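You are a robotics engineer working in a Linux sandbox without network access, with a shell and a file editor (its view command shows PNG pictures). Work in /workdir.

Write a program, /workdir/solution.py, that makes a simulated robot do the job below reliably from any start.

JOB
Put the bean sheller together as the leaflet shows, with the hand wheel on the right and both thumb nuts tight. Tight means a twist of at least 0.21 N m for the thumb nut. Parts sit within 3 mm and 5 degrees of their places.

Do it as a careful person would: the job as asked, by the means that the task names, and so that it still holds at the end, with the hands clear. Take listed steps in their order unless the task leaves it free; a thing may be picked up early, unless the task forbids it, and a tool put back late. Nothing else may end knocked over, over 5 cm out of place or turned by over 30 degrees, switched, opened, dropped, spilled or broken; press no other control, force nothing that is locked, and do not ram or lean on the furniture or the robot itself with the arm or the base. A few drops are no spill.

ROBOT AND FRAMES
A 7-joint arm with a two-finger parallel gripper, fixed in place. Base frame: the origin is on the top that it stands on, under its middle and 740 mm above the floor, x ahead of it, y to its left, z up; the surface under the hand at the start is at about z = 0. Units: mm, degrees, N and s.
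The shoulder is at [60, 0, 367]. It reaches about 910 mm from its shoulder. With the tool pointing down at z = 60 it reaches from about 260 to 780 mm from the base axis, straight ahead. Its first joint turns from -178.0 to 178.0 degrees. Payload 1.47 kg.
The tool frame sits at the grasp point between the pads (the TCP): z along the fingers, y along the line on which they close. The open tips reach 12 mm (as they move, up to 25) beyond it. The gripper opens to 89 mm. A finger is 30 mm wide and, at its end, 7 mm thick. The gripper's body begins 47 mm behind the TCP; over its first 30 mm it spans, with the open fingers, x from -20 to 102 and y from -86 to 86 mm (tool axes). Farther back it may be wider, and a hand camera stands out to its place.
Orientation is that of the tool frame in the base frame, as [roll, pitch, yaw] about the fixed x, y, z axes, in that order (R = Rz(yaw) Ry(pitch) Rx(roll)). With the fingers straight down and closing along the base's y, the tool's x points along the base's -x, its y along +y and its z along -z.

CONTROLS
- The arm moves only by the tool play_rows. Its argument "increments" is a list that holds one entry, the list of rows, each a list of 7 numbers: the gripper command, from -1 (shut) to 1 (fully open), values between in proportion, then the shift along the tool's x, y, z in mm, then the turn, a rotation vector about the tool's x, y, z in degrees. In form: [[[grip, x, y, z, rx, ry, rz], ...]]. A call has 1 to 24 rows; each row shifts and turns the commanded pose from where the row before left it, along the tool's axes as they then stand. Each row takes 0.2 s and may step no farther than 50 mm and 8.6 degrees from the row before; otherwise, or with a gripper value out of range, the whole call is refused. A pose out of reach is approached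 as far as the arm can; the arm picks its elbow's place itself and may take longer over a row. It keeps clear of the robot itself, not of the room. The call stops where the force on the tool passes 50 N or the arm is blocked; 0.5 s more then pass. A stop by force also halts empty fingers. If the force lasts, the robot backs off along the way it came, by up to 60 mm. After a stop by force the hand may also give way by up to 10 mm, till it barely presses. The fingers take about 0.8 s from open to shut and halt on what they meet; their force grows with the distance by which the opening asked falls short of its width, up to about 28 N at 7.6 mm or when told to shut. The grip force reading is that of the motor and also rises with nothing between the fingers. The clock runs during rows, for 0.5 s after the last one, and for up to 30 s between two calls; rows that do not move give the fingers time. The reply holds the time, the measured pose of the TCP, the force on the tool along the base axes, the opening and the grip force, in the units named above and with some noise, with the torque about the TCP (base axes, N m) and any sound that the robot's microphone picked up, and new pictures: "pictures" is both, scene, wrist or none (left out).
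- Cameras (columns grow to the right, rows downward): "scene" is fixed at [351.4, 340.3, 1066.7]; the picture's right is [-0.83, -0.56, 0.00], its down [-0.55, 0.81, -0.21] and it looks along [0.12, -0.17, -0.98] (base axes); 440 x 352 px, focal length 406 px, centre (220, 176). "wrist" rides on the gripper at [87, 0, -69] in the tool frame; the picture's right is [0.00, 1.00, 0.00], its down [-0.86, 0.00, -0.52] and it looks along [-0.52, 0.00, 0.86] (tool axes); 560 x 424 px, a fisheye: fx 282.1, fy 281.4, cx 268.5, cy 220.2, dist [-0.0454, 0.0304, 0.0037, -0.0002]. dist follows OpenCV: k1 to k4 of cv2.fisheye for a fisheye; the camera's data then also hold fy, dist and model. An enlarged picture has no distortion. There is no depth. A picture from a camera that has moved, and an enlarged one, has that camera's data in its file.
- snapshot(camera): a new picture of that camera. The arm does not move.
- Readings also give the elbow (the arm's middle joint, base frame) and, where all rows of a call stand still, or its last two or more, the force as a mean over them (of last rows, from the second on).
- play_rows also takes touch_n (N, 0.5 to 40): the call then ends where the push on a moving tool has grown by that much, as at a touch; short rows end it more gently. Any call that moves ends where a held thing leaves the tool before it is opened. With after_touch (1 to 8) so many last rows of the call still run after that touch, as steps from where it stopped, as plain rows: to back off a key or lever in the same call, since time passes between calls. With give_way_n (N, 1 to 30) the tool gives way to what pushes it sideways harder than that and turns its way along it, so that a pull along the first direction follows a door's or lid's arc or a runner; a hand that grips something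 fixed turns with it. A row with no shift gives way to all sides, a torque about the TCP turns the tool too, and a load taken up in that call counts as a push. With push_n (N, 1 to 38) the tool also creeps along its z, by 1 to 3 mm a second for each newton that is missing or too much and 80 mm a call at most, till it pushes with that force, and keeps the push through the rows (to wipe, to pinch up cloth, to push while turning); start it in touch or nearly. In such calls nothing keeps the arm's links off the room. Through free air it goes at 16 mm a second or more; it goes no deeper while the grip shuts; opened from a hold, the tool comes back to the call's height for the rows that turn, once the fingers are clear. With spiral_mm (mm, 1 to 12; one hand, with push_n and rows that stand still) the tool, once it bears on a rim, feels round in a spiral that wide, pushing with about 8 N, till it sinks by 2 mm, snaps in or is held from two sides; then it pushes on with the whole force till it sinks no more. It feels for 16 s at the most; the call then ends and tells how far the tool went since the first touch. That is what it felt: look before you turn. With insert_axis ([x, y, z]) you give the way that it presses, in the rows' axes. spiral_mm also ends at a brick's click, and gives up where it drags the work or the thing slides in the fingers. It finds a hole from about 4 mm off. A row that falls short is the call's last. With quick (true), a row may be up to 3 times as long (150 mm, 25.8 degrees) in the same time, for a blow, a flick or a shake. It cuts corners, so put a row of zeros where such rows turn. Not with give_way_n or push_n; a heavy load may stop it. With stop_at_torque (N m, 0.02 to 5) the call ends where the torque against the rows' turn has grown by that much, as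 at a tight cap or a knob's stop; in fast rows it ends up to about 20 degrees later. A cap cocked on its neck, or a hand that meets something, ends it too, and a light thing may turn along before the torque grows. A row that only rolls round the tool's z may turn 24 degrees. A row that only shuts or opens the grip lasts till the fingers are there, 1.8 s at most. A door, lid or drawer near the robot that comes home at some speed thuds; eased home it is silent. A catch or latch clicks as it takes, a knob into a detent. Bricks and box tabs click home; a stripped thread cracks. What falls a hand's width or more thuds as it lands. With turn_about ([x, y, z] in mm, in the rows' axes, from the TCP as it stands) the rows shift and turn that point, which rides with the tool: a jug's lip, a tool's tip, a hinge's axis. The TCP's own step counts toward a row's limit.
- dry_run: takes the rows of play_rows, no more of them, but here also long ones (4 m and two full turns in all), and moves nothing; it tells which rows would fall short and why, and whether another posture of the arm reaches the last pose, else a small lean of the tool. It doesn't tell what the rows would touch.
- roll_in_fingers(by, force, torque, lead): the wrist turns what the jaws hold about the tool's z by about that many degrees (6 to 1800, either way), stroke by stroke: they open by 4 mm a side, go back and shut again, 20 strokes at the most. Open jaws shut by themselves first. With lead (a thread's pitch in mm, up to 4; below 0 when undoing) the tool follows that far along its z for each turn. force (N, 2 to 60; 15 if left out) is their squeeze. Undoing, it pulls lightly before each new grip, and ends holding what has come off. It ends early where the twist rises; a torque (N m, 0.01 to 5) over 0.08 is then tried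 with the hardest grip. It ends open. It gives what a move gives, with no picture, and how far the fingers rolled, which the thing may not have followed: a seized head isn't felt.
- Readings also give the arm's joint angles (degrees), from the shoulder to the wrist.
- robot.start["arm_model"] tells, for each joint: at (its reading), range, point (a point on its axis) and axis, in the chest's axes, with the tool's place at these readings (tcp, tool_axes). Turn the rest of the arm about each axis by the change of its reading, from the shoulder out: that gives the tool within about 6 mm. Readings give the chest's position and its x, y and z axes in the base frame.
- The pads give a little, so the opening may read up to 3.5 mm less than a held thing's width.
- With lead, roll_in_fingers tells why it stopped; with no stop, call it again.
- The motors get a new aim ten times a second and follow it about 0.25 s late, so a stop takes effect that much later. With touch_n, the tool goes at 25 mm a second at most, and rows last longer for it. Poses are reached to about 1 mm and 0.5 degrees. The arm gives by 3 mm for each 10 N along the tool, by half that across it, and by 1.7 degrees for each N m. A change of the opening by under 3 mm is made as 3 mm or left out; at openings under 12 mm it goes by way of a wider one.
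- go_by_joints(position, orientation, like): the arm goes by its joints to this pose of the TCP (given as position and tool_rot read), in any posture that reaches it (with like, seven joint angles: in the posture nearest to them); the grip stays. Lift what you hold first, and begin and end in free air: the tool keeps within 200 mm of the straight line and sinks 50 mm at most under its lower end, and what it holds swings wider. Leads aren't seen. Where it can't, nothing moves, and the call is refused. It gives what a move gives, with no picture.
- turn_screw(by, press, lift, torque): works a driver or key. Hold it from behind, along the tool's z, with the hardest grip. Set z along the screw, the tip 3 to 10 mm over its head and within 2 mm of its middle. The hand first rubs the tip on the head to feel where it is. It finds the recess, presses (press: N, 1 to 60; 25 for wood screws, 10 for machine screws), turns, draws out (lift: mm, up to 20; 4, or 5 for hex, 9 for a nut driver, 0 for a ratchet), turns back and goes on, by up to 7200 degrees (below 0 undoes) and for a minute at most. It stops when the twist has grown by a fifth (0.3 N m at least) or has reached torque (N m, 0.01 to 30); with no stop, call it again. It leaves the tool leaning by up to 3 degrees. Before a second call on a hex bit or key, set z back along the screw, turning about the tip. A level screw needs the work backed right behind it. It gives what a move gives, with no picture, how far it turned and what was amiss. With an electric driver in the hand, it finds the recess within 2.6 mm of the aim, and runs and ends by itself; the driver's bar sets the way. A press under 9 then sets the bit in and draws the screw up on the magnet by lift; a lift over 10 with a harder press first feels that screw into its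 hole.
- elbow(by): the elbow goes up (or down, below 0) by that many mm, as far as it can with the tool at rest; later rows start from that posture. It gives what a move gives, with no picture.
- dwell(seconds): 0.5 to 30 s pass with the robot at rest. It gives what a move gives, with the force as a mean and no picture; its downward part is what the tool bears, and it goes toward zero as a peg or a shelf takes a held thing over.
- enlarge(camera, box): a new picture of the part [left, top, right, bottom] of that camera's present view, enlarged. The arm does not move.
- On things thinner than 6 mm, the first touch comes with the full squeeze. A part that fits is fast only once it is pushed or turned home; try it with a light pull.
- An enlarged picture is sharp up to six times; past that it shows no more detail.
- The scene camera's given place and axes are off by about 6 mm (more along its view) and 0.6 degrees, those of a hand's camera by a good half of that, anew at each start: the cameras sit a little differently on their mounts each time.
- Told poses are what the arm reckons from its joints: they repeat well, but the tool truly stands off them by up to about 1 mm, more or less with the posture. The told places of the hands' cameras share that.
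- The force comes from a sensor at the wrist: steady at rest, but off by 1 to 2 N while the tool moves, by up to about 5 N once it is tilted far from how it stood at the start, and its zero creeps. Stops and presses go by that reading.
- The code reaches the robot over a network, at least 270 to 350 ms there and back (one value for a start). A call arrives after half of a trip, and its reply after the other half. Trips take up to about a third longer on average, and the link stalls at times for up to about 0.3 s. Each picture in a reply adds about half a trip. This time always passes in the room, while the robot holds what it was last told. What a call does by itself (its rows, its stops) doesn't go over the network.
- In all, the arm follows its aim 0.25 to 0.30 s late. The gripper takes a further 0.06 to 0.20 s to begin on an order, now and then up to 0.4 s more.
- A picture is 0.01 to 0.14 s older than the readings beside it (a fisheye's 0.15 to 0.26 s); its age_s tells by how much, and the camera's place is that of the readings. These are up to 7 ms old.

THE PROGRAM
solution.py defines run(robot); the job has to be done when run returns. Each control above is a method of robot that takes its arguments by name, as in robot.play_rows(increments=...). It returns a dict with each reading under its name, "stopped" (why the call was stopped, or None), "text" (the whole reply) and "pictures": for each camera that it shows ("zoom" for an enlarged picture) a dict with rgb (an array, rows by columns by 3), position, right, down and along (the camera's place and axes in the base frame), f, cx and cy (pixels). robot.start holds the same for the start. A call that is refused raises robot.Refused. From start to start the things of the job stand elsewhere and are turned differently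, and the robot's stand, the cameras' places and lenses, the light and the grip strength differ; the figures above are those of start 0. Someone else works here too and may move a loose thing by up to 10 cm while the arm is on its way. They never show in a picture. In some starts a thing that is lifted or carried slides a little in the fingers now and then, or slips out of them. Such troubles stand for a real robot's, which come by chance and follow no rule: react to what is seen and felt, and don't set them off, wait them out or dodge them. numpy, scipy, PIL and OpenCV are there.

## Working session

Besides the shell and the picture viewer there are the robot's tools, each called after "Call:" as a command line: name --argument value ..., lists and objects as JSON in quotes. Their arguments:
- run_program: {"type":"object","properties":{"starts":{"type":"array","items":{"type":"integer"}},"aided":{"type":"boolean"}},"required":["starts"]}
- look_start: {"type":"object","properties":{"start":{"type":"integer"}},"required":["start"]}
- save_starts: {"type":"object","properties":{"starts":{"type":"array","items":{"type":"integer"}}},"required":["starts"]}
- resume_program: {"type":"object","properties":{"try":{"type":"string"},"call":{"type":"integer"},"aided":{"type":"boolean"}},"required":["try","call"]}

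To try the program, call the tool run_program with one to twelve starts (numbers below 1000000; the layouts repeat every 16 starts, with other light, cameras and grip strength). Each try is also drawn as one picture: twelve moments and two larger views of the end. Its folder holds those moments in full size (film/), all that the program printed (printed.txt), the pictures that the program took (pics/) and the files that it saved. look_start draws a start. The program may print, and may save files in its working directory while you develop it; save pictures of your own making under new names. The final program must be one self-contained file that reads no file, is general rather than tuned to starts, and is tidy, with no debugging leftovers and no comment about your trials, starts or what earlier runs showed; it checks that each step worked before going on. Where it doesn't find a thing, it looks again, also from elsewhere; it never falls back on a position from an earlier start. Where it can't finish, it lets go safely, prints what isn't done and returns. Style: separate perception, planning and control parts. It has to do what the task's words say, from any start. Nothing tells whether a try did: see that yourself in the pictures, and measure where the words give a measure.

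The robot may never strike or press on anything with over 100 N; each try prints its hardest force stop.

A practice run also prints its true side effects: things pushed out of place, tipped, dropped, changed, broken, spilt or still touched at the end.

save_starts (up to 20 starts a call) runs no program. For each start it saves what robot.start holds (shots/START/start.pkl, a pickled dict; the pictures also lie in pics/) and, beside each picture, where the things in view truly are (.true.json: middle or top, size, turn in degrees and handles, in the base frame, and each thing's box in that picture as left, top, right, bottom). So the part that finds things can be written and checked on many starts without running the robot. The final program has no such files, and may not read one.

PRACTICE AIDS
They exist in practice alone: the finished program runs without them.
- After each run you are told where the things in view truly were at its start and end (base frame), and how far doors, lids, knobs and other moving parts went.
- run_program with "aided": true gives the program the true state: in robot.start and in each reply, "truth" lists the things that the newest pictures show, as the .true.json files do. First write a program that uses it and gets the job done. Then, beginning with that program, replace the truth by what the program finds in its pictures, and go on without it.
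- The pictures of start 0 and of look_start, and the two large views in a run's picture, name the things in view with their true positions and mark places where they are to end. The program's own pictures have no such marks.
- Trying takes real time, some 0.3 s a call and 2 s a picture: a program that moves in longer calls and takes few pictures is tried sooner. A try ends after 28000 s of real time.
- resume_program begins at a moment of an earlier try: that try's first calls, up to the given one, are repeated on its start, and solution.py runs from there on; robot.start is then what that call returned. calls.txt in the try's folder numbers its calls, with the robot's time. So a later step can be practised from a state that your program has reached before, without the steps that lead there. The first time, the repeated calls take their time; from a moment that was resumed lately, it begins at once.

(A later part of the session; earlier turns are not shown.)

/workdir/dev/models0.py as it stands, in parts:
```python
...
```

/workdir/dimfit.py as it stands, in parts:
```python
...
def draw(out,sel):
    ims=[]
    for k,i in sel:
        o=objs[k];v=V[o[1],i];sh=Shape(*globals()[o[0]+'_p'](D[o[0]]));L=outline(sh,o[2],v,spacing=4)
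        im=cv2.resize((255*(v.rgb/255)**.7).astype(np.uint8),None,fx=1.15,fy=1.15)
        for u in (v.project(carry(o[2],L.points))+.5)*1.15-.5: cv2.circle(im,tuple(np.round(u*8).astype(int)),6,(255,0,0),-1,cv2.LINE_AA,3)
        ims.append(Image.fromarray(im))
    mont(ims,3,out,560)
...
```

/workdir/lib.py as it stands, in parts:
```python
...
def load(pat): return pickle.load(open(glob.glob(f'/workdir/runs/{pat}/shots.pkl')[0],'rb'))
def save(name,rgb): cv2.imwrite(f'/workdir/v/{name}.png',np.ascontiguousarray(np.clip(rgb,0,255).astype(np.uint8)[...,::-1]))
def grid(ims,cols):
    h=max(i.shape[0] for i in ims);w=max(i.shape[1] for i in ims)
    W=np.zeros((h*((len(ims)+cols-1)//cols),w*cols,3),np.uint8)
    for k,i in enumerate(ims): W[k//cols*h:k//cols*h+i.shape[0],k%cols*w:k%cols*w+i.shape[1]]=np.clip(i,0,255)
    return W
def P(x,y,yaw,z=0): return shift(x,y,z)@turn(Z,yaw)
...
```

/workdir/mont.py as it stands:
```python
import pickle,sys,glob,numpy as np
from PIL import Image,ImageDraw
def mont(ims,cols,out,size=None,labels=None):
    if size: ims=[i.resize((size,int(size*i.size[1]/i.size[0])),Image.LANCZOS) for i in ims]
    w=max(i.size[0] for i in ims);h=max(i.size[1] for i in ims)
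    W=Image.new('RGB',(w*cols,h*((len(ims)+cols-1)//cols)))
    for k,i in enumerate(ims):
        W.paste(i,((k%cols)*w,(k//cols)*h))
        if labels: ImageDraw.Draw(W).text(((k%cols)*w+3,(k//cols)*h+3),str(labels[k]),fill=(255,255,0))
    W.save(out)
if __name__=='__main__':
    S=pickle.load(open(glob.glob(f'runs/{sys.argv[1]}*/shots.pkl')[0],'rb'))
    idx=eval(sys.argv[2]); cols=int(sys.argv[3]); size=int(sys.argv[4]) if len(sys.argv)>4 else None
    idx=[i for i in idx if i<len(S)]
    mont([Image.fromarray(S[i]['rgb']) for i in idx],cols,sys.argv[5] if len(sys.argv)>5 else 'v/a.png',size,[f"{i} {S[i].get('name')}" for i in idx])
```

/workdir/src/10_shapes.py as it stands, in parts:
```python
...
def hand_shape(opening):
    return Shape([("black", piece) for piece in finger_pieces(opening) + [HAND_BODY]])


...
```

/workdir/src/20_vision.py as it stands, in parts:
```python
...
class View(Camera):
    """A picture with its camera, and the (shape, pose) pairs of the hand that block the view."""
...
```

```bash
cd /workdir && cat runs/024*/log.txt | cut -c1-260
```

```text
mount [ 0.41 -0.11  0.23  0.09 -0.12 -0.07]
left lower bearing call 20 [214. 292.  14.] 0.4 0 [ 62. -11.   0. 156.   0.  34. -35.] [ 21. -15.  -0. 160.   0.  35.  12.]
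 measure bearing 8 [-0.1   0.7  -1.    0.25  0.01  0.17] 0.78
 grip True 18.7 [ 0.16 -0.4  -0.06 -0.14 -0.03 -0.17] [-0.1, -0.2, -0.1]
 lifted 18.7 [-0.2, -0.1, -1.0]
 load 9 [0.2  0.15 0.26 0.13 0.42 0.01] 0.84
 measure frame 10 [ 0.5  -0.23  0.16 -0.03 -0.12 -0.04] 0.73
 align 11 [-0.18 -0.01 -0.13  0.15 -0.09  0.1 ] 0.83 [-0.18 -0.24  0.28  0.03  0.04  0.1 ] 0.87
 entry [-0.16  0.39 61.41  0.08 -0.   -0.14] call 37
 down False [-0.21  0.2  52.41  0.08 -0.   -0.14] [0.2 0.1 1.2 0.5 3.  1. ] call 39
 pushed 42.0 [ 0.27  0.37 41.01 -0.72 -0.1  -0.24] [-0.6  1.  22.8  4.7 10.4 -0. ]
   # 57 play_rows stopped in row 2: the force on the tool passed its limit at 77 N (the readings are from after the stop); the commanded pose is now the measured one
 pushed -5 [ 0.09  0.72 -3.09 -0.72 -0.2  -0.24] [-0.1  0.7  2.5  6.7  4.   6. ]
 eased [ 0.08  0.62 -3.09 -0.72 -0.2  -0.24] [ 0.1  0.3  1.  -4.6  2.8  3. ]
 top [-0.03  0.07  0.9  -0.09 -0.11 -0.14] 13.7
 pressed [-0.11  0.19  0.5  -0.59 -0.22 -0.04] [ -2.    2.7  42.8  46.9 -10.7   3.9] 11.3
   # 72 play_rows stopped in row 5: the held thing left the tool; the commanded pose is now the measured one
 measure frame 12 [-0.41  0.1  -0.41  0.03  0.03 -0.08] 0.72
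 check 13 [ 0.15  0.49 -0.83 -0.34  0.04 -0.09] 0.88
right lower bearing call 76 [346. 340.  14.] 0.5 0 [ 50.   9.   0. 133.   0.  38. -46.] [ 41.  -6.  -1. 151.   0.  35.  31.]
 measure bearing 14 [-0.03  0.16 -1.16 -0.24 -0.    0.3 ] 0.69
 grip True 18.7 [-0.47 -0.27  0.2   0.36  0.04 -0.  ] [-0.2, 0.1, 0.3]
 lifted 18.7 [-0.2, -0.1, -1.0]
 load 15 [-0.36  0.24  0.79  0.12 -0.04  0.18] 0.84
 measure frame 16 [-0.16  0.49  0.05 -0.03 -0.02 -0.02] 0.77
 align 17 [-0.02  0.09 -0.41  0.02  0.02 -0.19] 0.81 [ 0.02 -0.13  0.03  0.   -0.01 -0.05] 0.83
 entry [-0.13 -0.1  61.52  0.03 -0.25  0.43] call 93
 down False [ 0.01  0.25 52.42  0.13 -0.25  0.43] [-0.1 -0.2  1.3  6.4  2.  -0. ] call 95
 pushed 42.0 [ 0.06  0.65 41.72 -0.77 -0.65  0.33] [-1.2  1.5 27.1 12.   5.1 -0. ]
 pushed -5 [-0.17  0.82 -2.88 -0.87 -0.65  0.33] [-1.6  4.5 43.4 20.8 15.9 -1. ]
 eased [-0.46  1.18 -2.88 -0.37 -0.25  0.43] [  2.   -1.5   0.6 -17.9  -4.2   4. ]
 top [ 0.55 -0.55  1.36  0.01  0.19 -0.09] 13.7
   # 125 play_rows stopped in row 2: the held thing left the tool; the commanded pose is now the measured one
 pressed [ 1.04 -0.63  0.86 -0.09 -0.21  0.21] [-0.3 -0.5  0.7  3.1  0.5  5. ] 12.5
 measure frame 18 [-0.03 -0.18 -0.05 -0.   -0.03  0.  ] 0.74
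 check 19 [ 0.23  0.41 -0.75 -0.29 -1.24  0.3 ] 0.88
drive roller call 130 [240. -85.  36.] 1.5 20 [  -6.  -15.   -6.  156.  -13.   57. -109.] [ 35. -11.  -1. 155.   0.  36. 115.]
 measure drive roller 20 [ 0.89 -0.   -1.52 -0.   -0.02 -0.56] 0.74
 grip True 26.9 [-0.42 -0.14 -0.46 -0.1   0.08 -0.14] [-0.6, -0.5, 0.6]
 lifted 26.9 [-0.2, -0.2, -1.8]
 load 21 [ 0.89 -0.04 -1.46 -0.09  0.42  0.01] 0.59
 measure frame 22 [-0.05  0.24  0.87 -0.11  0.13  0.15] 0.75
 align 23 [-0.06 -0.19  0.12 -0.17 -0.13  0.05] 0.61 [ 0.01  0.03 -0.34  0.01  0.01 -0.01] 0.75
 entry [-0.27  0.46 25.63  0.38 -0.13  0.03] call 147
 down False [ 0.09 -0.37  1.06 -0.02 -0.03  0.02] [ 0.  -0.  -0.1  0.   0.   0. ] call 149
 measure frame 24 [-0.08 -0.18  0.09  0.05  0.01  0.03] 0.71
 check 25 [-0.08  0.16  0.42  0.07  0.12  0.18] 0.63
left upper bearing call 154 [421. 370.  14.] 0.5 0 [ 46.  20.   0. 117.  -0.  43. -70.] [ 21. -15.   0. 160.  -0.  35.  12.]
 measure bearing 26 [ 0.41  0.28 -1.17  0.27  0.01 -0.42] 0.74
 grip True 18.7 [-0.04  0.14 -0.29  0.04  0.23 -0.07] [0.5, -0.5, 0.2]
 lifted 18.7 [-0.1, -0.1, -0.6]
 load 27 [-0.04  0.3  -0.39 -0.19  0.19 -0.09] 0.84
 measure frame 28 [ 0.43 -0.28 -0.25 -0.06  0.07 -0.12] 0.73
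 align 29 [ 0.07  0.2  -0.21  0.04 -0.17  0.13] 0.81 [-0.16 -0.69 -0.01  0.03  0.01  0.  ] 0.79
 entry [-0.27  0.83 32.88  0.07 -0.06 -0.06] call 171
 down False [-0.16  0.83 25.48  0.07 -0.06 -0.06] [ 0.  -0.   0.8 -0.3 -2.   1. ] call 173
 pushed 14.0 [ 0.04  0.48 12.88 -0.43 -0.16 -0.06] [-1.3  1.3 16.2  5.6  3.1  0. ]
 pushed -5 [-0.12  0.22 -2.61 -1.03 -0.16  0.04] [-1.7  3.  44.3 33.   9.8  3.1]
 eased [-0.07  0.41 -2.52 -0.33 -0.16 -0.06] [ -2.3  -1.6   0.9 -17.6  -2.2  -0. ]
 top [ 0.25 -0.19  0.75  0.09  0.09 -0.12] 13.7
 pressed [ 0.24 -0.29  0.45 -0.41 -0.31 -0.02] [-1.1  5.4 43.1 52.3 -2.4 -4.9] 11.3
   # 200 play_rows stopped in row 5: the held thing left the tool; the commanded pose is now the measured one
 measure frame 30 [ 0.07  0.38 -0.46  0.03 -0.01  0.05] 0.68
 check 31 [ 0.19  0.11 -0.53 -0.56  0.03 -0.16] 0.83
right upper bearing call 204 [380. 437.  14.] 1.5 0 [ 54.  24.  -0. 111.   0.  45.  59.] [ 39.  -6.   1. 151.  -0.  35.  31.]
 measure bearing 32 [ 0.25 -0.33 -1.11 -0.25  0.02  0.05] 0.81
 grip True 19.2 [-0.17 -0.25 -0.15  0.14  0.23  0.05] [0.0, -0.2, 0.1]
 lifted 18.7 [0.1, -0.1, -1.1]
 load 33 [-0.47  0.17  0.38  0.12  0.51 -0.01] 0.84
 measure frame 34 [-0.21  0.6  -0.06  0.03 -0.12  0.01] 0.77
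 align 35 [-0.26  0.27  0.05 -0.03 -0.1  -0.04] 0.8 [-0.23 -0.17 -0.02 -0.    0.    0.  ] 0.78
 entry [-0.08  0.2  33.18 -0.17  0.13  0.16] call 221
 down False [ 0.06  0.49 24.48 -0.17  0.13  0.16] [ 0.  -0.   1.   4.1  0.3  1. ] call 223
 pushed 14.0 [ 0.25  0.42 13.57 -0.67 -0.07  0.16] [-2.2  1.6 19.6  8.4  7.8 -1. ]
 pushed 7 [ 0.04  0.5   5.97 -0.77 -0.17  0.16] [-1.2  0.7 20.   3.6  3.5 -1. ]
 eased [ 0.06  0.57  5.88 -0.37  0.03  0.16] [  0.3  -0.2   0.8 -14.8  -3.7  -4. ]
 top [ 0.13  0.08  7.38 -0.16  0.12  0.01] 13.7
 pressed [ 0.36  0.25  0.78 -0.56 -0.38  0.01] [-2.8  5.  41.7 44.9 33.2 -1. ] 10.8
   # 246 play_rows stopped in row 6: the held thing left the tool; the commanded pose is now the measured one
 measure frame 36 [ 0.03  0.41 -0.21  0.02  0.01 -0.07] 0.74
 check 37 [ 0.3   0.25 -0.18 -0.23 -0.01 -0.06] 0.84
pressure roller call 250 [307. -58.  36.] 0.5 0 [ -13.  -26.    0.  171.    0.   35. -119.] [ 32.  -9.  -0. 157.  -0.  32. 112.]
 measure pressure roller 38 [ 0.82  0.62 -1.43  0.01  0.11 -0.65] 0.8
 grip True 26.4 [-0.33  0.45 -0.13 -0.23  0.05  0.25] [-0.3, -0.7, 0.9]
 lifted 26.4 [0.3, -0.1, -1.5]
 load 39 [ 0.2  -0.58 -0.62 -0.05  0.54  0.25] 0.66
 measure frame 40 [ 0.   -0.71  0.89 -0.07  0.08  0.06] 0.73
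 align 41 [ 0.35  0.33 -0.05  0.04 -0.07 -0.02] 0.7 [ 0.25  0.43 -0.28 -0.    0.    0.04] 0.77
 entry [-0.7   0.37 26.4  -0.1   0.1   0.07] call 268
 down False [-0.57 -0.21  0.4  -0.1   0.1   0.07] [-0.1 -0.1  0.2 -1.1 -0.8 -0. ] call 270
 measure frame 42 [-0.09 -0.27  0.19 -0.01  0.04 -0.04] 0.7
 check 43 [-0.52  0.13  0.93 -0.13  0.66  0.05] 0.79
chute call 275 [242.  374.   36.5] 0.8 0 [ 64.  -1.  -0. 137.  -0.  43. 128.] [ 28. -10.   1. 147.  -0.  42.  20.]
 measure chute 44 [-0.39 -0.3  -1.24 -0.29  0.04 -0.22] 0.68
 grip True 60.0 [-0.05 -0.07  0.03  0.04  0.17  0.02] [-0.1, -0.1, 0.6]
 lifted 60.0 [0.0, 0.1, -0.6]
 load 45 [-0.46 -0.19  0.    0.21 -0.2   0.18] 0.54
 measure frame 46 [ 0.33  0.43 -0.57  0.18 -0.09  0.02] 0.72
 align 47 [-0.06  0.24  0.33  0.15 -0.21 -0.02] 0.55 [-0.18  0.18  0.08  0.01  0.01 -0.18] 0.54
 entry [ 0.5   0.06 16.98  0.12 -0.38  0.33] call 292
 down False [ 0.16  0.15  0.98 -0.08 -0.08  0.33] [-0.   0.2  1.   7.7 -2.3 -1. ] call 294
 measure frame 48 [-0.14 -0.13 -0.21  0.09  0.04  0.24] 0.61
 check 49 [ 0.1  -0.62  0.37 -0.22 -0.1  -0.52] 0.78
guard call 299 [494. 531.  18.] 0.2 0 [51. 54.  0. 61. -0. 66. 24.] [ 32. -11.  -0. 156.  -0.  35. 112.]
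 measure guard 50 [-0.37  0.42 -2.08 -0.19  0.24  0.  ] 0.82
 grip True 13.9 [ 0.28 -0.24  0.48 -0.14  0.08 -0.2 ] [0.1, 0.2, 1.0]
 lifted 13.9 [0.0, 0.1, -1.9]
 load 51 [-0.26 -0.61  1.18  0.23 -0.34  0.26] 0.79
 measure frame 52 [-0.22 -0.5   0.96 -0.15  0.21 -0.03] 0.7
 align 53 [-0.12  0.12 -0.26  0.03  0.04  0.03] 0.77 [ 0.83  0.15  0.1  -0.   -0.    0.03] 0.82
 entry [-0.71  0.19 27.44  0.21 -0.07  0.17] call 319
 down True [-0.16  0.82 -0.96  0.21 -0.07  0.17] [-0.1  0.1  0.2 -3.5  3.6 -0. ] call 321
 measure frame 54 [-0.93  1.56  3.03  0.09  0.1   0.43] 0.48
 check 55 [ 0.53 -0.9  -6.09 -0.17 -0.53 -0.31] 0.79
left thumb nut call 326 [383. -49.   9.] 0.9 0 [ -9. -10.  -0. 157.   0.  32.  86.] [ 21. -17.   1. 164.  -0.  33. 133.]
 measure thumb nut 56 [-0.1  -0.26 -1.78  0.08 -0.01 -4.4 ] 0.81
 grip True 28.1 [-0.23 -0.3   0.16  0.29  0.04  0.1 ] [0.0, 0.0, 0.5]
 lifted 28.1 [-0.3, 0.5, 0.2]
 load 57 [-0.37 -0.02 -0.83 -0.09  0.52  0.02] 0.86
 measure frame 58 [-1.36 -0.49 -1.01  0.06 -0.01 -0.6 ] 0.56
 align 59 [-0.34 -0.37  0.23  0.02 -0.04  0.04] 0.87 [ 1.09 -0.71 -0.72  0.    0.01 -0.05] 0.41
 entry [-1.33  0.5  14.15 -0.2  -0.14  0.1 ] call 343
 down False [ 0.59 -0.04  0.86 -0.2  -0.14  0.1 ] [ 0.2 -0.1  0.2 -1.8  1.3  1. ] call 345
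 roll [  0.32   1.47   0.45   0.46  -0.25 -30.5 ] 62.9 [  0.1 -13.4  24.9 164.8  12.3  28.  154.8] : 571.0 strokes: 6
 roll [ -0.23   1.83   1.06  -0.34   0.03 -50.81] 88.8 [-11.  -15.7  38.4 165.   19.3  28.3 170.8] : 740.0 strokes: 5
 roll [ -0.18   1.99   0.35   0.52   0.24 -50.8 ] 88.3 [-13.4 -15.2  40.4 164.2  19.9  29.3 170.1] : 720.0 strokes: 5
 measure frame 60 [ 0.05  1.37 -1.16  0.01 -0.04 -1.02] 0.56
 check 61 [-0.55 -0.23 -3.97  0.46  0.36 -1.04] 0.81
right thumb nut call 353 [464. -22.   9.] 1.0 0 [ -3.   4.  -0. 142.   0.  34.  82.] [ 41.  -7.   1. 154.  -0.  33. 124.]
 measure thumb nut 62 [ 0.05  0.19 -1.7   0.07  0.02 -5.79] 0.81
 grip True 27.6 [ 0.04  0.16  0.09 -0.03 -0.08 -0.11] [0.2, 0.4, 1.0]
 lifted 27.6 [0.1, 0.4, 0.6]
 load 63 [-0.31 -0.23 -0.39  0.17  0.46 -0.01] 0.83
 measure frame 64 [ 0.03  0.06 -0.18 -0.12  0.    0.2 ] 0.81
 align 65 [ 0.2  -0.02  0.18 -0.07  0.04 -0.02] 0.85 [-0.09 -0.04 -0.04 -0.    0.   -0.01] 0.86
 entry [-0.59  0.07 14.13  0.26  0.17 -0.17] call 372
 down False [-0.21  0.12  2.43  0.26  0.17 -0.17] [-0.   0.2  0.  -4.7 -4.4 -1. ] call 374
 roll [  0.44  -0.13   3.44   0.42  -0.86 -30.86] 62.9 [ 23.5  -4.   19.1 155.9   4.8  27.4 151. ] : 510.0 strokes: 6
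 roll [ -0.97   0.54   1.83   0.31  -0.51 -31.47] 41.3 [ 15.3  -4.   27.5 156.    5.3  27.2 151.3] : 900.0 strokes: 6
   # 377 roll_in_fingers the twist at the wrist rose to the torque asked for
 roll [  0.08   0.73  -0.66  -2.42  -0.55 153.21] 41.3 [ 23.9  -3.1  18.6 155.9   4.3  26.7 -32.9] : 773.0 strokes: 7 stopped: the twist at the wrist rose to the torque asked for
 measure frame 66 [-0.15 -0.9  -0.05  0.03  0.09  0.37] 0.61
 check 67 [-0.05  0.33 -2.56 -0.67 -1.5   0.52] 0.86
```

```bash
cd /workdir && sed -n '344,352p;373,380p' runs/024*/calls.txt; cat > q.py <<'E'
exec(open('lib.py').read())
S=load('024_start111')
seen={}
for s in S:
    for t in s['truth'] or []: seen[t['name']]=t
for t in seen.values(): print({k:v for k,v in t.items() if k not in('box','boxes')})
g=lambda im:cv2.resize((255*(im/255)**.7),(460,460),interpolation=cv2.INTER_AREA)
save('a',grid([g(S[i]['rgb']) for i in (53,55,59,61,65,67)],3))
E
python3 q.py | cut -c1-260; cat dimfit.py | head -60
```

```text
344 520.3 s play_rows
345 521.6 s dwell
346 580.8 s roll_in_fingers
347 645.2 s roll_in_fingers
348 707.4 s roll_in_fingers
349 709.1 s play_rows
350 710.1 s play_rows
351 711.5 s dwell
352 711.9 s enlarge
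373 743.6 s play_rows
374 744.9 s dwell
375 804.3 s roll_in_fingers
376 865.7 s roll_in_fingers
377 932.6 s roll_in_fingers
378 933.9 s play_rows
379 935.2 s play_rows
380 936.5 s dwell
{'name': 'sheller frame', 'centre': [349.0, 174.0, 63.0], 'size': [190.0, 120.0, 125.0], 'yaw': 98.0, 'tilt': 0, 'foot_top_z': [0.0, 125.0]}
{'name': 'roller bearing', 'centre': [348.0, 113.0, 58.0], 'size': [19.0, 34.0, 28.0], 'yaw': -82.0, 'tilt': 0, 'foot_top_z': [44.0, 72.0]}
{'name': 'drive roller', 'centre': [338.0, 181.0, 63.0], 'size': [160.0, 64.0, 64.0], 'yaw': 99.0, 'tilt': 9, 'foot_top_z': [26.0, 99.0]}
{'name': 'pressure roller', 'centre': [339.0, 172.0, 91.0], 'size': [144.0, 27.0, 27.0], 'yaw': 98.0, 'tilt': 9, 'foot_top_z': [76.0, 106.0]}
{'name': 'feed chute', 'centre': [379.0, 179.0, 51.0], 'size': [60.0, 44.0, 73.0], 'yaw': -82.0, 'tilt': 0, 'foot_top_z': [14.0, 87.0]}
{'name': 'finger guard', 'centre': [338.0, 171.0, 119.0], 'size': [144.0, 55.0, 36.0], 'yaw': 98.0, 'tilt': 0, 'foot_top_z': [101.0, 137.0]}
{'name': 'thumb nut', 'centre': [311.0, 229.0, 122.0], 'size': [28.0, 28.0, 18.0], 'yaw': 175.0, 'tilt': 0, 'foot_top_z': [113.0, 131.0]}
{'name': 'jar sifter', 'centre': [220.0, -385.0, 8.0], 'size': [37.0, 37.0, 15.0], 'yaw': -90.0, 'tilt': 0, 'foot_top_z': [0.0, 15.0]}
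{'name': 'celery salt jar', 'centre': [294.0, -376.0, 41.0], 'size': [44.0, 44.0, 82.0], 'yaw': -93.0, 'tilt': 0, 'foot_top_z': [0.0, 82.0]}
{'name': 'onion powder jar', 'centre': [374.0, -376.0, 41.0], 'size': [44.0, 44.0, 82.0], 'yaw': -83.0, 'tilt': 0, 'foot_top_z': [0.0, 82.0]}
{'name': 'allspice jar', 'centre': [294.0, -454.0, 41.0], 'size': [44.0, 44.0, 82.0], 'yaw': -92.0, 'tilt': 0, 'foot_top_z': [0.0, 82.0]}
{'name': 'bouillon jar', 'centre': [374.0, -454.0, 41.0], 'size': [44.0, 44.0, 82.0], 'yaw': -88.0, 'tilt': 0, 'foot_top_z': [0.0, 82.0]}
{'name': 'roller rest', 'centre': [273.0, -68.0, 20.0], 'size': [140.0, 124.0, 39.0], 'yaw': -74.0, 'tilt': 0, 'foot_top_z': [0.0, 39.0]}
{'name': 'sheller leaflet', 'centre': [582.0, 227.0, 133.0], 'size': [420.0, 193.0, 265.0], 'yaw': -90.0, 'tilt': 0, 'foot_top_z': [0.0, 265.0]}
import pickle,sys,glob
for f in('src/00_head.py','src/20_vision.py','dev/models0.py'): exec(open(f).read())
from PIL import Image
from mont import mont
np.set_printoptions(suppress=True,precision=2,linewidth=170)
def P(x,y,yaw,z=0): return shift(x,y,z)@turn(Z,yaw)
S={r:pickle.load(open(glob.glob(f'runs/{r}*/shots.pkl')[0],'rb')) for r in('004','008')}
objs=[('frame','004',P(289,-175,-96),[13,14,15,16]),('bearing','004',P(401,79,-133),[17,18,19,20]),('chute','004',P(263,148,51),[21,22,24]),('guard','004',P(530,258,53),[25,26,27]),
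('frame','008',P(322,250,-90),range(10,18)),('chute','008',P(403,409,-7),[8,9]),('nut','008',P(428,106,0),[6,7]),('drive','008',P(320,-13,-117,36)@shift(-8),range(6)),('press','008',P(388,-38,-117,36),[0,3,4,5]),('bearing','008',P(437,254,126),[12,15])]
objs=[list(o) for o in objs]
names=['frame','bearing','chute','guard','nut','drive','press']
D={n:{k:float(v) for k,v in globals()[n+'_d'].items()} for n in names};D0={n:dict(D[n]) for n in D}
mount={r:np.eye(4) for r in S};V={(r,i):View(S[r][i]) for o in objs for r in[o[1]] for i in o[3]};jit={k:np.zeros(6) for k in V}
idx={};n=0
def alloc(k,m):
    global n
    idx[k]=np.arange(n,n+m);n+=m
for r in S: alloc(r,6)
for k in range(len(objs)): alloc(k,6)
for k in V: alloc(k,6)
for m in names: alloc(m,len(D[m]))
def draw(out,sel):
    ims=[]
    for k,i in sel:
        o=objs[k];v=V[o[1],i];sh=Shape(*globals()[o[0]+'_p'](D[o[0]]));L=outline(sh,o[2],v,spacing=4)
        im=cv2.resize((255*(v.rgb/255)**.7).astype(np.uint8),None,fx=1.15,fy=1.15)
        for u in (v.project(carry(o[2],L.points))+.5)*1.15-.5: cv2.circle(im,tuple(np.round(u*8).astype(int)),6,(255,0,0),-1,cv2.LINE_AA,3)
        ims.append(Image.fromarray(im))
    mont(ims,3,out,560)
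T0=[o[2].copy() for o in objs]
for k,(m,r,T,ii) in enumerate(objs):
    sh=Shape(*globals()[m+'_p'](D[m]))
    for i in ii:
        v=V[r,i];L=outline(sh,T,v);s=v.pixels_per_mm(T[:3,3]);F=EdgeField(v,max(.6*s,1.5));g=np.arange(-7,7.1,.5)
        c=np.array([(a,b,0) for a in g for b in g]);sc=F.scores(L,np.array([pose(-v.camera[:3,:3]@x)@T for x in c]));jit[r,i][:3]=c[sc.argmax()]
for r in S:
    m=np.median([jit[k][:3] for k in V if k[0]==r],0);mount[r]=pose(m)
    for k in V:
        if k[0]==r: jit[k][:3]-=m
print({k:tuple(map(float,j[:2])) for k,j in jit.items()})
for it,(mm,dimfree) in enumerate([(1.5,0),(1.5,0),(1.5,0),(1.5,0),(1.2,1),(1.2,1),(1.2,1),(1,1),(1,1),(.7,1),(.7,1),(.5,1),(.5,1),(.5,1)]):
    H=np.zeros((n,n));g=np.zeros(n);st=[]
    sh={m:Shape(*globals()[m+'_p'](D[m])) for m in names}
    dC={}
    for m in names:
        c=[]
        for k in D[m]:
            p,mk=globals()[m+'_p']({**D[m],k:D[m][k]+.01});c.append((np.vstack([q for _,q in p]+list(mk))-sh[m].corners)/.01)
        dC[m]=np.array(c)
    for k,(m,r,T,ii) in enumerate(objs):
        for i in ii:
            v=V[r,i];v.mount=mount[r]@twist(jit[r,i]);L=outline(sh[m],T,v);s=v.pixels_per_mm(T[:3,3])
            E=EdgeMatch(v,L,T,mm*s*1.5+2);res,w=E.residuals(T,max(mm*s*.6,1));G=E.gradient(T);pts=carry(T,L.points)
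            J=np.zeros((len(res),n));J[:,idx[k]]=np.c_[G,np.cross(pts-T[:3,3],G)]
            Gc=G@v.camera[:3,:3];pc=carry(inverse(v.camera),pts);J[:,idx[r]]=J[:,idx[r,i]]=-np.c_[Gc,np.cross(pc,Gc)]
            e=sh[m].edges[L.edge];dp=dC[m][:,e[:,0]]*(1-L.share[:,None])+dC[m][:,e[:,1]]*L.share[:,None]
            J[:,idx[m]]=np.einsum('knj,nj->nk',dp,G@T[:3,:3])
            w=w/(max(s*.2,.7)**2)/4
            H+=J.T@(J*w[:,None]);g+=J.T@(w*res);st.append(np.sqrt((w*res**2).sum()/w.sum())/s)
    def prior(k,sig,cur):
```

View /workdir/v/a.png

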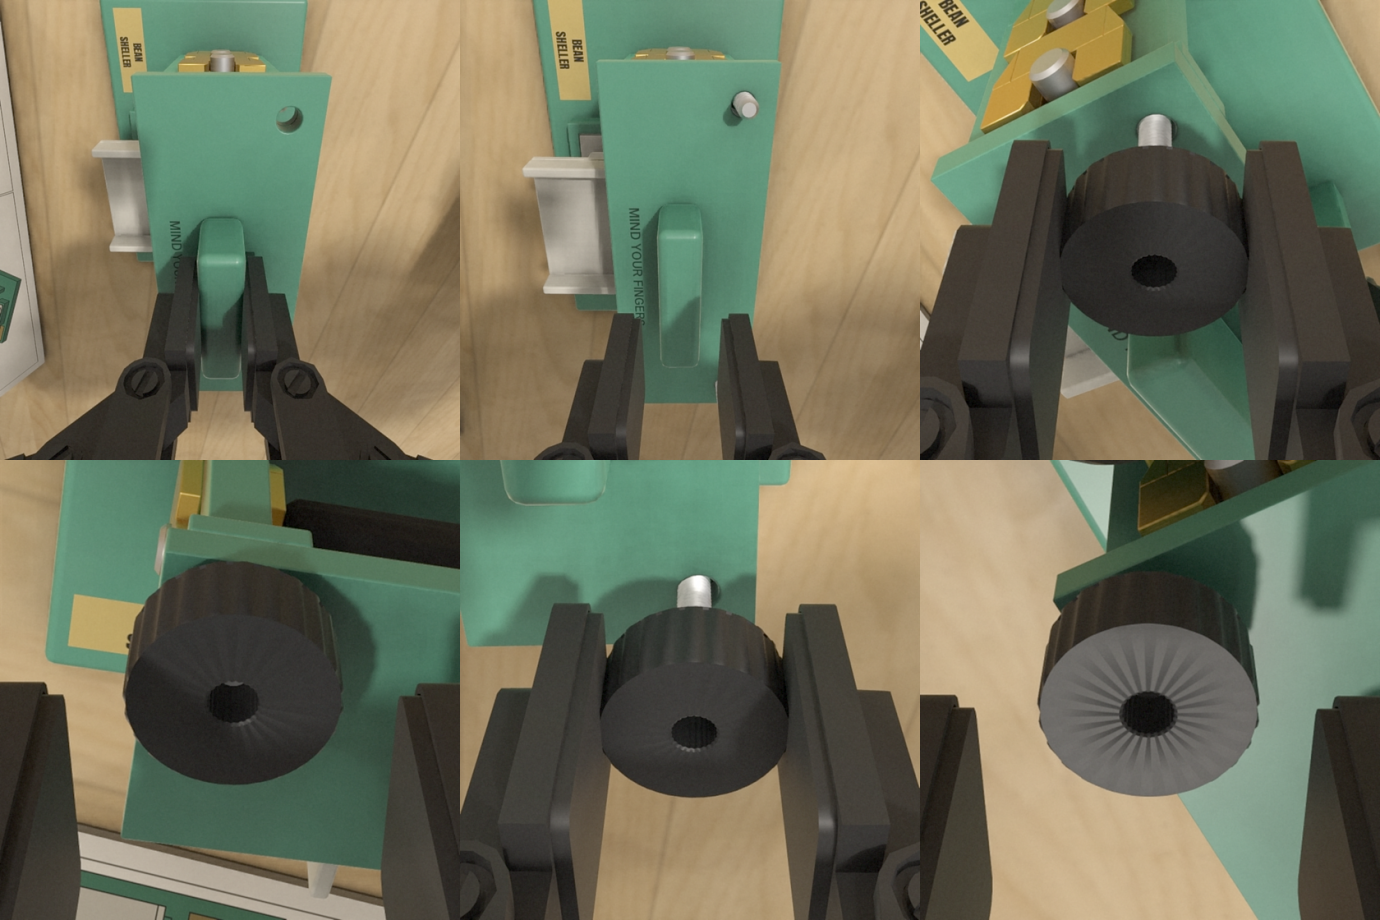

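```bash
cd /workdir && cat dev/models0.py; sed -n 60,90p dimfit.py
```

```text
def frame_p(d):
    P=[('green',box((-d['L'],d['L']),(-d['W'],d['W']),(0,d['H'])))]
    for sx in(-1,1):
        x=(sx*d['ux']-d['ut'],sx*d['ux']+d['ut']);y=d['uy'];s=d['slot'];w=d['pw'];T=d['top'];c=d['ch'];cz=d['chz']
        P.append(('green',box(x,(y-s-w,y+s+w),(d['H'],d['floor']))))
        for sy in(-1,1):
            P.append(('green',prism(x,[(y+sy*s,d['floor']),(y+sy*(s+w),d['floor']),(y+sy*(s+w),T),(y+sy*(s+c),T),(y+sy*s,T-cz)])))
        P.append(('steel',lathe([(T,d['sr']),(d['st']-1,d['sr']),(d['st'],d['sr']-1)],'z',16)+(sx*d['ux'],d['sy'],0)))
    y=d['ky'];a,b,t,h=d['ka'],d['kb'],d['kt'],(d['H'],d['kh'])
    for s in(-1,1):
        P.append(('green',box((s*a,s*(a+t)),(y-b-t,y+b+t),h)));P.append(('green',box((-a,a),(y+s*b,y+s*(b+t)),h)))
    return P,[np.array([(d['lx0'],d['ly0'],d['H']),(d['lx1'],d['ly0'],d['H']),(d['lx1'],d['ly1'],d['H']),(d['lx0'],d['ly1'],d['H'])])]
frame_d=dict(L=95,W=60,H=10,ux=60,ut=5,uy=10,slot=12.5,pw=12,top=101,ch=2,chz=3,floor=41,sr=3,st=125,sy=28.5,ky=-33,ka=29,kb=11.7,kt=5,kh=24,lx0=-90,lx1=-44,ly0=-53,ly1=-37)
def bearing_p(d):
    P=[];H=d['H'];n=d['n'];c=d['c'];f=d['f']
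    for x,l,b in(((-d['T'],-d['g']),d['L'],d['b']),((d['g'],d['T']),d['L'],d['b']),((-d['g'],d['g']),d['w'],d['wb'])):
        P.append(('brass',prism(x,[(-b,0),(b,0),(l,f),(-l,f)])))
        for s in(-1,1): P.append(('brass',prism(x,[(s*n,f),(s*l,f),(s*l,H),(s*(n+c),H),(s*n,H-d['cz'])])))
    return P,[]
bearing_d=dict(H=28,n=5.5,c=1.5,cz=2,f=14,T=9.5,g=5.5,L=17,b=12,w=12,wb=11)
def chute_p(d):
    P=[('grey',box((-d['fa'],d['fa']),(-d['fb'],d['fb']),(0,d['fh']))),('grey',box((-d['sa'],d['sa']),(-d['sb'],d['sb']),(d['fh'],d['t0']))),
       ('grey',box((-d['A'],d['A']),(-d['B'],d['B']),(d['t0'],d['t1'])))]
    for s in(-1,1): P.append(('grey',box((s*d['wi'],s*d['A']),(-d['B'],d['B']),(d['t1'],d['H']))))
    return P,[]
chute_d=dict(fa=28.5,fb=11,fh=12,sa=20,sb=6,t0=58,t1=61,A=30,B=22,wi=26,H=73)
def guard_p(d):
    P=[('green',box((-d['L'],d['L']),(-d['W'],d['W']),(d['z0'],d['z1']))),('green',box((-d['ha'],d['ha']),(d['hy']-d['hb'],d['hy']+d['hb']),(d['z1'],d['H'])))]
    for s in(-1,1): P.append(('green',box((s*d['f0'],s*d['f1']),(-d['fw'],d['fw']),(0,d['z0']))))
    return P,[circle((s*d['hx'],d['oy'],d['z1']),d['r']) for s in(-1,1)]
guard_d=dict(L=72,W=27.5,z0=6,z1=14,H=36,ha=28,hb=7,hy=-2.5,f0=50,f1=70,fw=27,hx=60,oy=17,r=4)
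def nut_p(d):
    return [('black',lathe([(d['z0'],d['R']),(d['H'],d['R'])],'z')),('black',lathe([(0,d['r']),(d['z0'],d['r'])],'z',16))],[circle((0,0,d['H']),d['h'])]
nut_d=dict(R=14,z0=5,H=18,r=8,h=3.2)
def drive_p(d):
    return [('steel',lathe([(d['s0'],d['s']),(d['w0'],d['s'])],'x',16)),('black',lathe([(-d['B'],d['r']-d['c']),(d['c']-d['B'],d['r']),(d['B']-d['c'],d['r']),(d['B'],d['r']-d['c'])],'x')),
            ('black',lathe([(d['w0'],d['R']-d['e']),(d['w0']+d['e'],d['R']),(d['w1']-d['e'],d['R']),(d['w1'],d['R']-d['e'])],'x'))],[]
drive_d=dict(s0=-72,s=5,w0=74,w1=88,B=50,r=13.3,c=2,R=31.5,e=2)
def press_p(d):
    return [('steel',lathe([(-d['s0'],d['s']),(d['s0'],d['s'])],'x',16)),('cream',lathe([(-d['B'],d['r']-d['c']),(d['c']-d['B'],d['r']),(d['B']-d['c'],d['r']),(d['B'],d['r']-d['c'])],'x'))],[]
press_d=dict(s0=72,s=5,B=50,r=13.3,c=2)
    def prior(k,sig,cur):
        H[idx[k],idx[k]]+=1/np.array(sig)**2;g[idx[k]]-=np.array(cur)/np.array(sig)**2
    for r in S: prior(r,[4,4,4,.01,.01,.01],np.r_[mount[r][:3,3],rotation_vector(mount[r])])
    for k,o in enumerate(objs): prior(k,[.5,.5,1e-3,1e-5,1e-5,.01 if o[0]!='nut' else 1e-5],np.r_[o[2][:3,3]-T0[k][:3,3],rotation_vector(o[2]@inverse(T0[k]))])
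    for k in V: prior(k,[.4,.4,.4,.001,.001,.001],jit[k])
    for m in names: prior(m,[(.02 if (m,k) in(('frame','L'),('frame','W'),('frame','st'),('bearing','H'),('chute','H'),('guard','H'),('nut','H')) else .5) if dimfree else 1e-3 for k in D[m]],[D[m][k]-D0[m][k] for k in D[m]])
    x=np.linalg.solve(H,g)
    for r in S: mount[r]=mount[r]@twist(x[idx[r]])
    for k,o in enumerate(objs): t=twist(x[idx[k]]);o[2]=pose(o[2][:3,3]+t[:3,3],t[:3,:3]@o[2][:3,:3])
    for k in V: jit[k]+=x[idx[k]]
    for m in names:
        for k,dx in zip(D[m],x[idx[m]]): D[m][k]+=dx
print(np.array(st))
for r in S: print(r,mount[r][:3,3],np.degrees(rotation_vector(mount[r])))
for o in objs: print(o[0],o[2][:3,3],round(heading(o[2][:3,0]),2))
print('jit',np.std([j[:3] for j in jit.values()],0),np.degrees(np.std([j[3:] for j in jit.values()],0)))
for m in names: print(m,{k:round(float(v),2) for k,v in D[m].items()})
draw('v/a.png',[(0,13),(4,12),(4,16),(4,13),(1,19),(1,20)]);draw('v/b.png',[(1,18),(5,9),(3,27),(6,7),(7,0),(2,24)])
```

```bash
cd /workdir && python3 - <<'E'
s=open('dimfit.py').read()
s=s.replace("for f in('src/00_head.py','src/20_vision.py','dev/models0.py'): exec(open(f).read())","exec(open('lib.py').read());exec(open('dev/models0.py').read())\nframe_d.update(H=14,top=101,floor=44,kh=28,ky=-30,sy=29.5,pw=12.7,ux=60.2,lx0=-90,lx1=-43.5,ly0=-52,ly1=-36.3,kb=12);guard_d.update(z1=12,z0=6);chute_d.update(fh=13.5)")
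s=s.replace("for r in('004','008')}","for r in('004','008','024')}")
s=s.replace("objs=[list(o) for o in objs]","""objs+=[('frame','024',P(350,175,99),[5,6,7,10]),('bearing','024',P(214,292,7),[8]),('bearing','024',P(346,340,-174),[14]),('bearing','024',P(421,370,26),[26]),('bearing','024',P(380,437,85),[32]),('chute','024',P(242,374,-154),[44]),('guard','024',P(494,531,-153),[50]),('nut','024',P(383,-49,0),[56]),('nut','024',P(464,-22,0),[62])]
objs=[list(o) for o in objs]""")
s=s.replace("else .5) if dimfree","else 1.5) if dimfree").replace("print({k:tuple(map(float,j[:2])) for k,j in jit.items()})","").replace("print(np.array(st))","print(np.mean(st))")
s=s.replace("View(S[r][i])","View(S[r][i],None,[(hand_shape(round(S[r][i]['opening'])),S[r][i]['tool'])] if r=='024' else [])")
s=s.replace("for o in objs: print(o[0]","for o in []: print(o[0]")
s=s.replace("draw('v/a.png',[(0,13),(4,12),(4,16),(4,13),(1,19),(1,20)]);draw('v/b.png',[(1,18),(5,9),(3,27),(6,7),(7,0),(2,24)])","draw('v/a.png',[(0,13),(4,12),(4,16),(3,27),(3,26),(16,50)])")
open('dimfit2.py','w').write(s)
E
time python3 dimfit2.py
```

```text
0.17472158293948545
004 [-5.11  4.68 -4.64] [0.05 0.03 0.04]
008 [-1.87 -1.59 -2.4 ] [ 0.09 -0.12 -0.27]
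024 [ 0.28  0.29 -2.23] [-0.03 -0.08 -0.1 ]
jit [0.16 0.29 0.28] [0.04 0.02 0.02]
frame {'L': 95.01, 'W': 59.99, 'H': 13.08, 'ux': 60.51, 'ut': 4.86, 'uy': 10.23, 'slot': 12.56, 'pw': 12.54, 'top': 101.25, 'ch': 1.95, 'chz': 3.06, 'floor': 43.73, 'sr': 3.03, 'st': 125.01, 'sy': 29.95, 'ky': -30.14, 'ka': 29.01, 'kb': 11.89, 'kt': 5.04, 'kh': 26.56, 'lx0': -89.93, 'lx1': -43.34, 'ly0': -52.3, 'ly1': -36.19}
bearing {'H': 27.99, 'n': 5.49, 'c': 1.46, 'cz': 2.22, 'f': 13.84, 'T': 9.56, 'g': 5.67, 'L': 17.1, 'b': 12.55, 'w': 12.05, 'wb': 11.77}
chute {'fa': 28.05, 'fb': 11.12, 'fh': 13.55, 'sa': 19.6, 'sb': 6.14, 't0': 57.89, 't1': 60.98, 'A': 30.3, 'B': 22.17, 'wi': 26.4, 'H': 72.99}
guard {'L': 72.14, 'W': 27.54, 'z0': 6.99, 'z1': 13.7, 'H': 36.0, 'ha': 27.55, 'hb': 7.14, 'hy': -2.48, 'f0': 50.77, 'f1': 69.74, 'fw': 26.04, 'hx': 60.19, 'oy': 17.06, 'r': 3.7}
nut {'R': 13.92, 'z0': 5.74, 'H': 18.0, 'r': 8.0, 'h': 3.36}
drive {'s0': -71.83, 's': 5.04, 'w0': 74.56, 'w1': 88.64, 'B': 49.57, 'r': 13.54, 'c': 0.08, 'R': 31.81, 'e': 2.44}
press {'s0': 72.02, 's': 5.03, 'B': 50.04, 'r': 13.63, 'c': 1.01}
real	0m16.257s
user	0m21.496s
sys	0m0.671s
```

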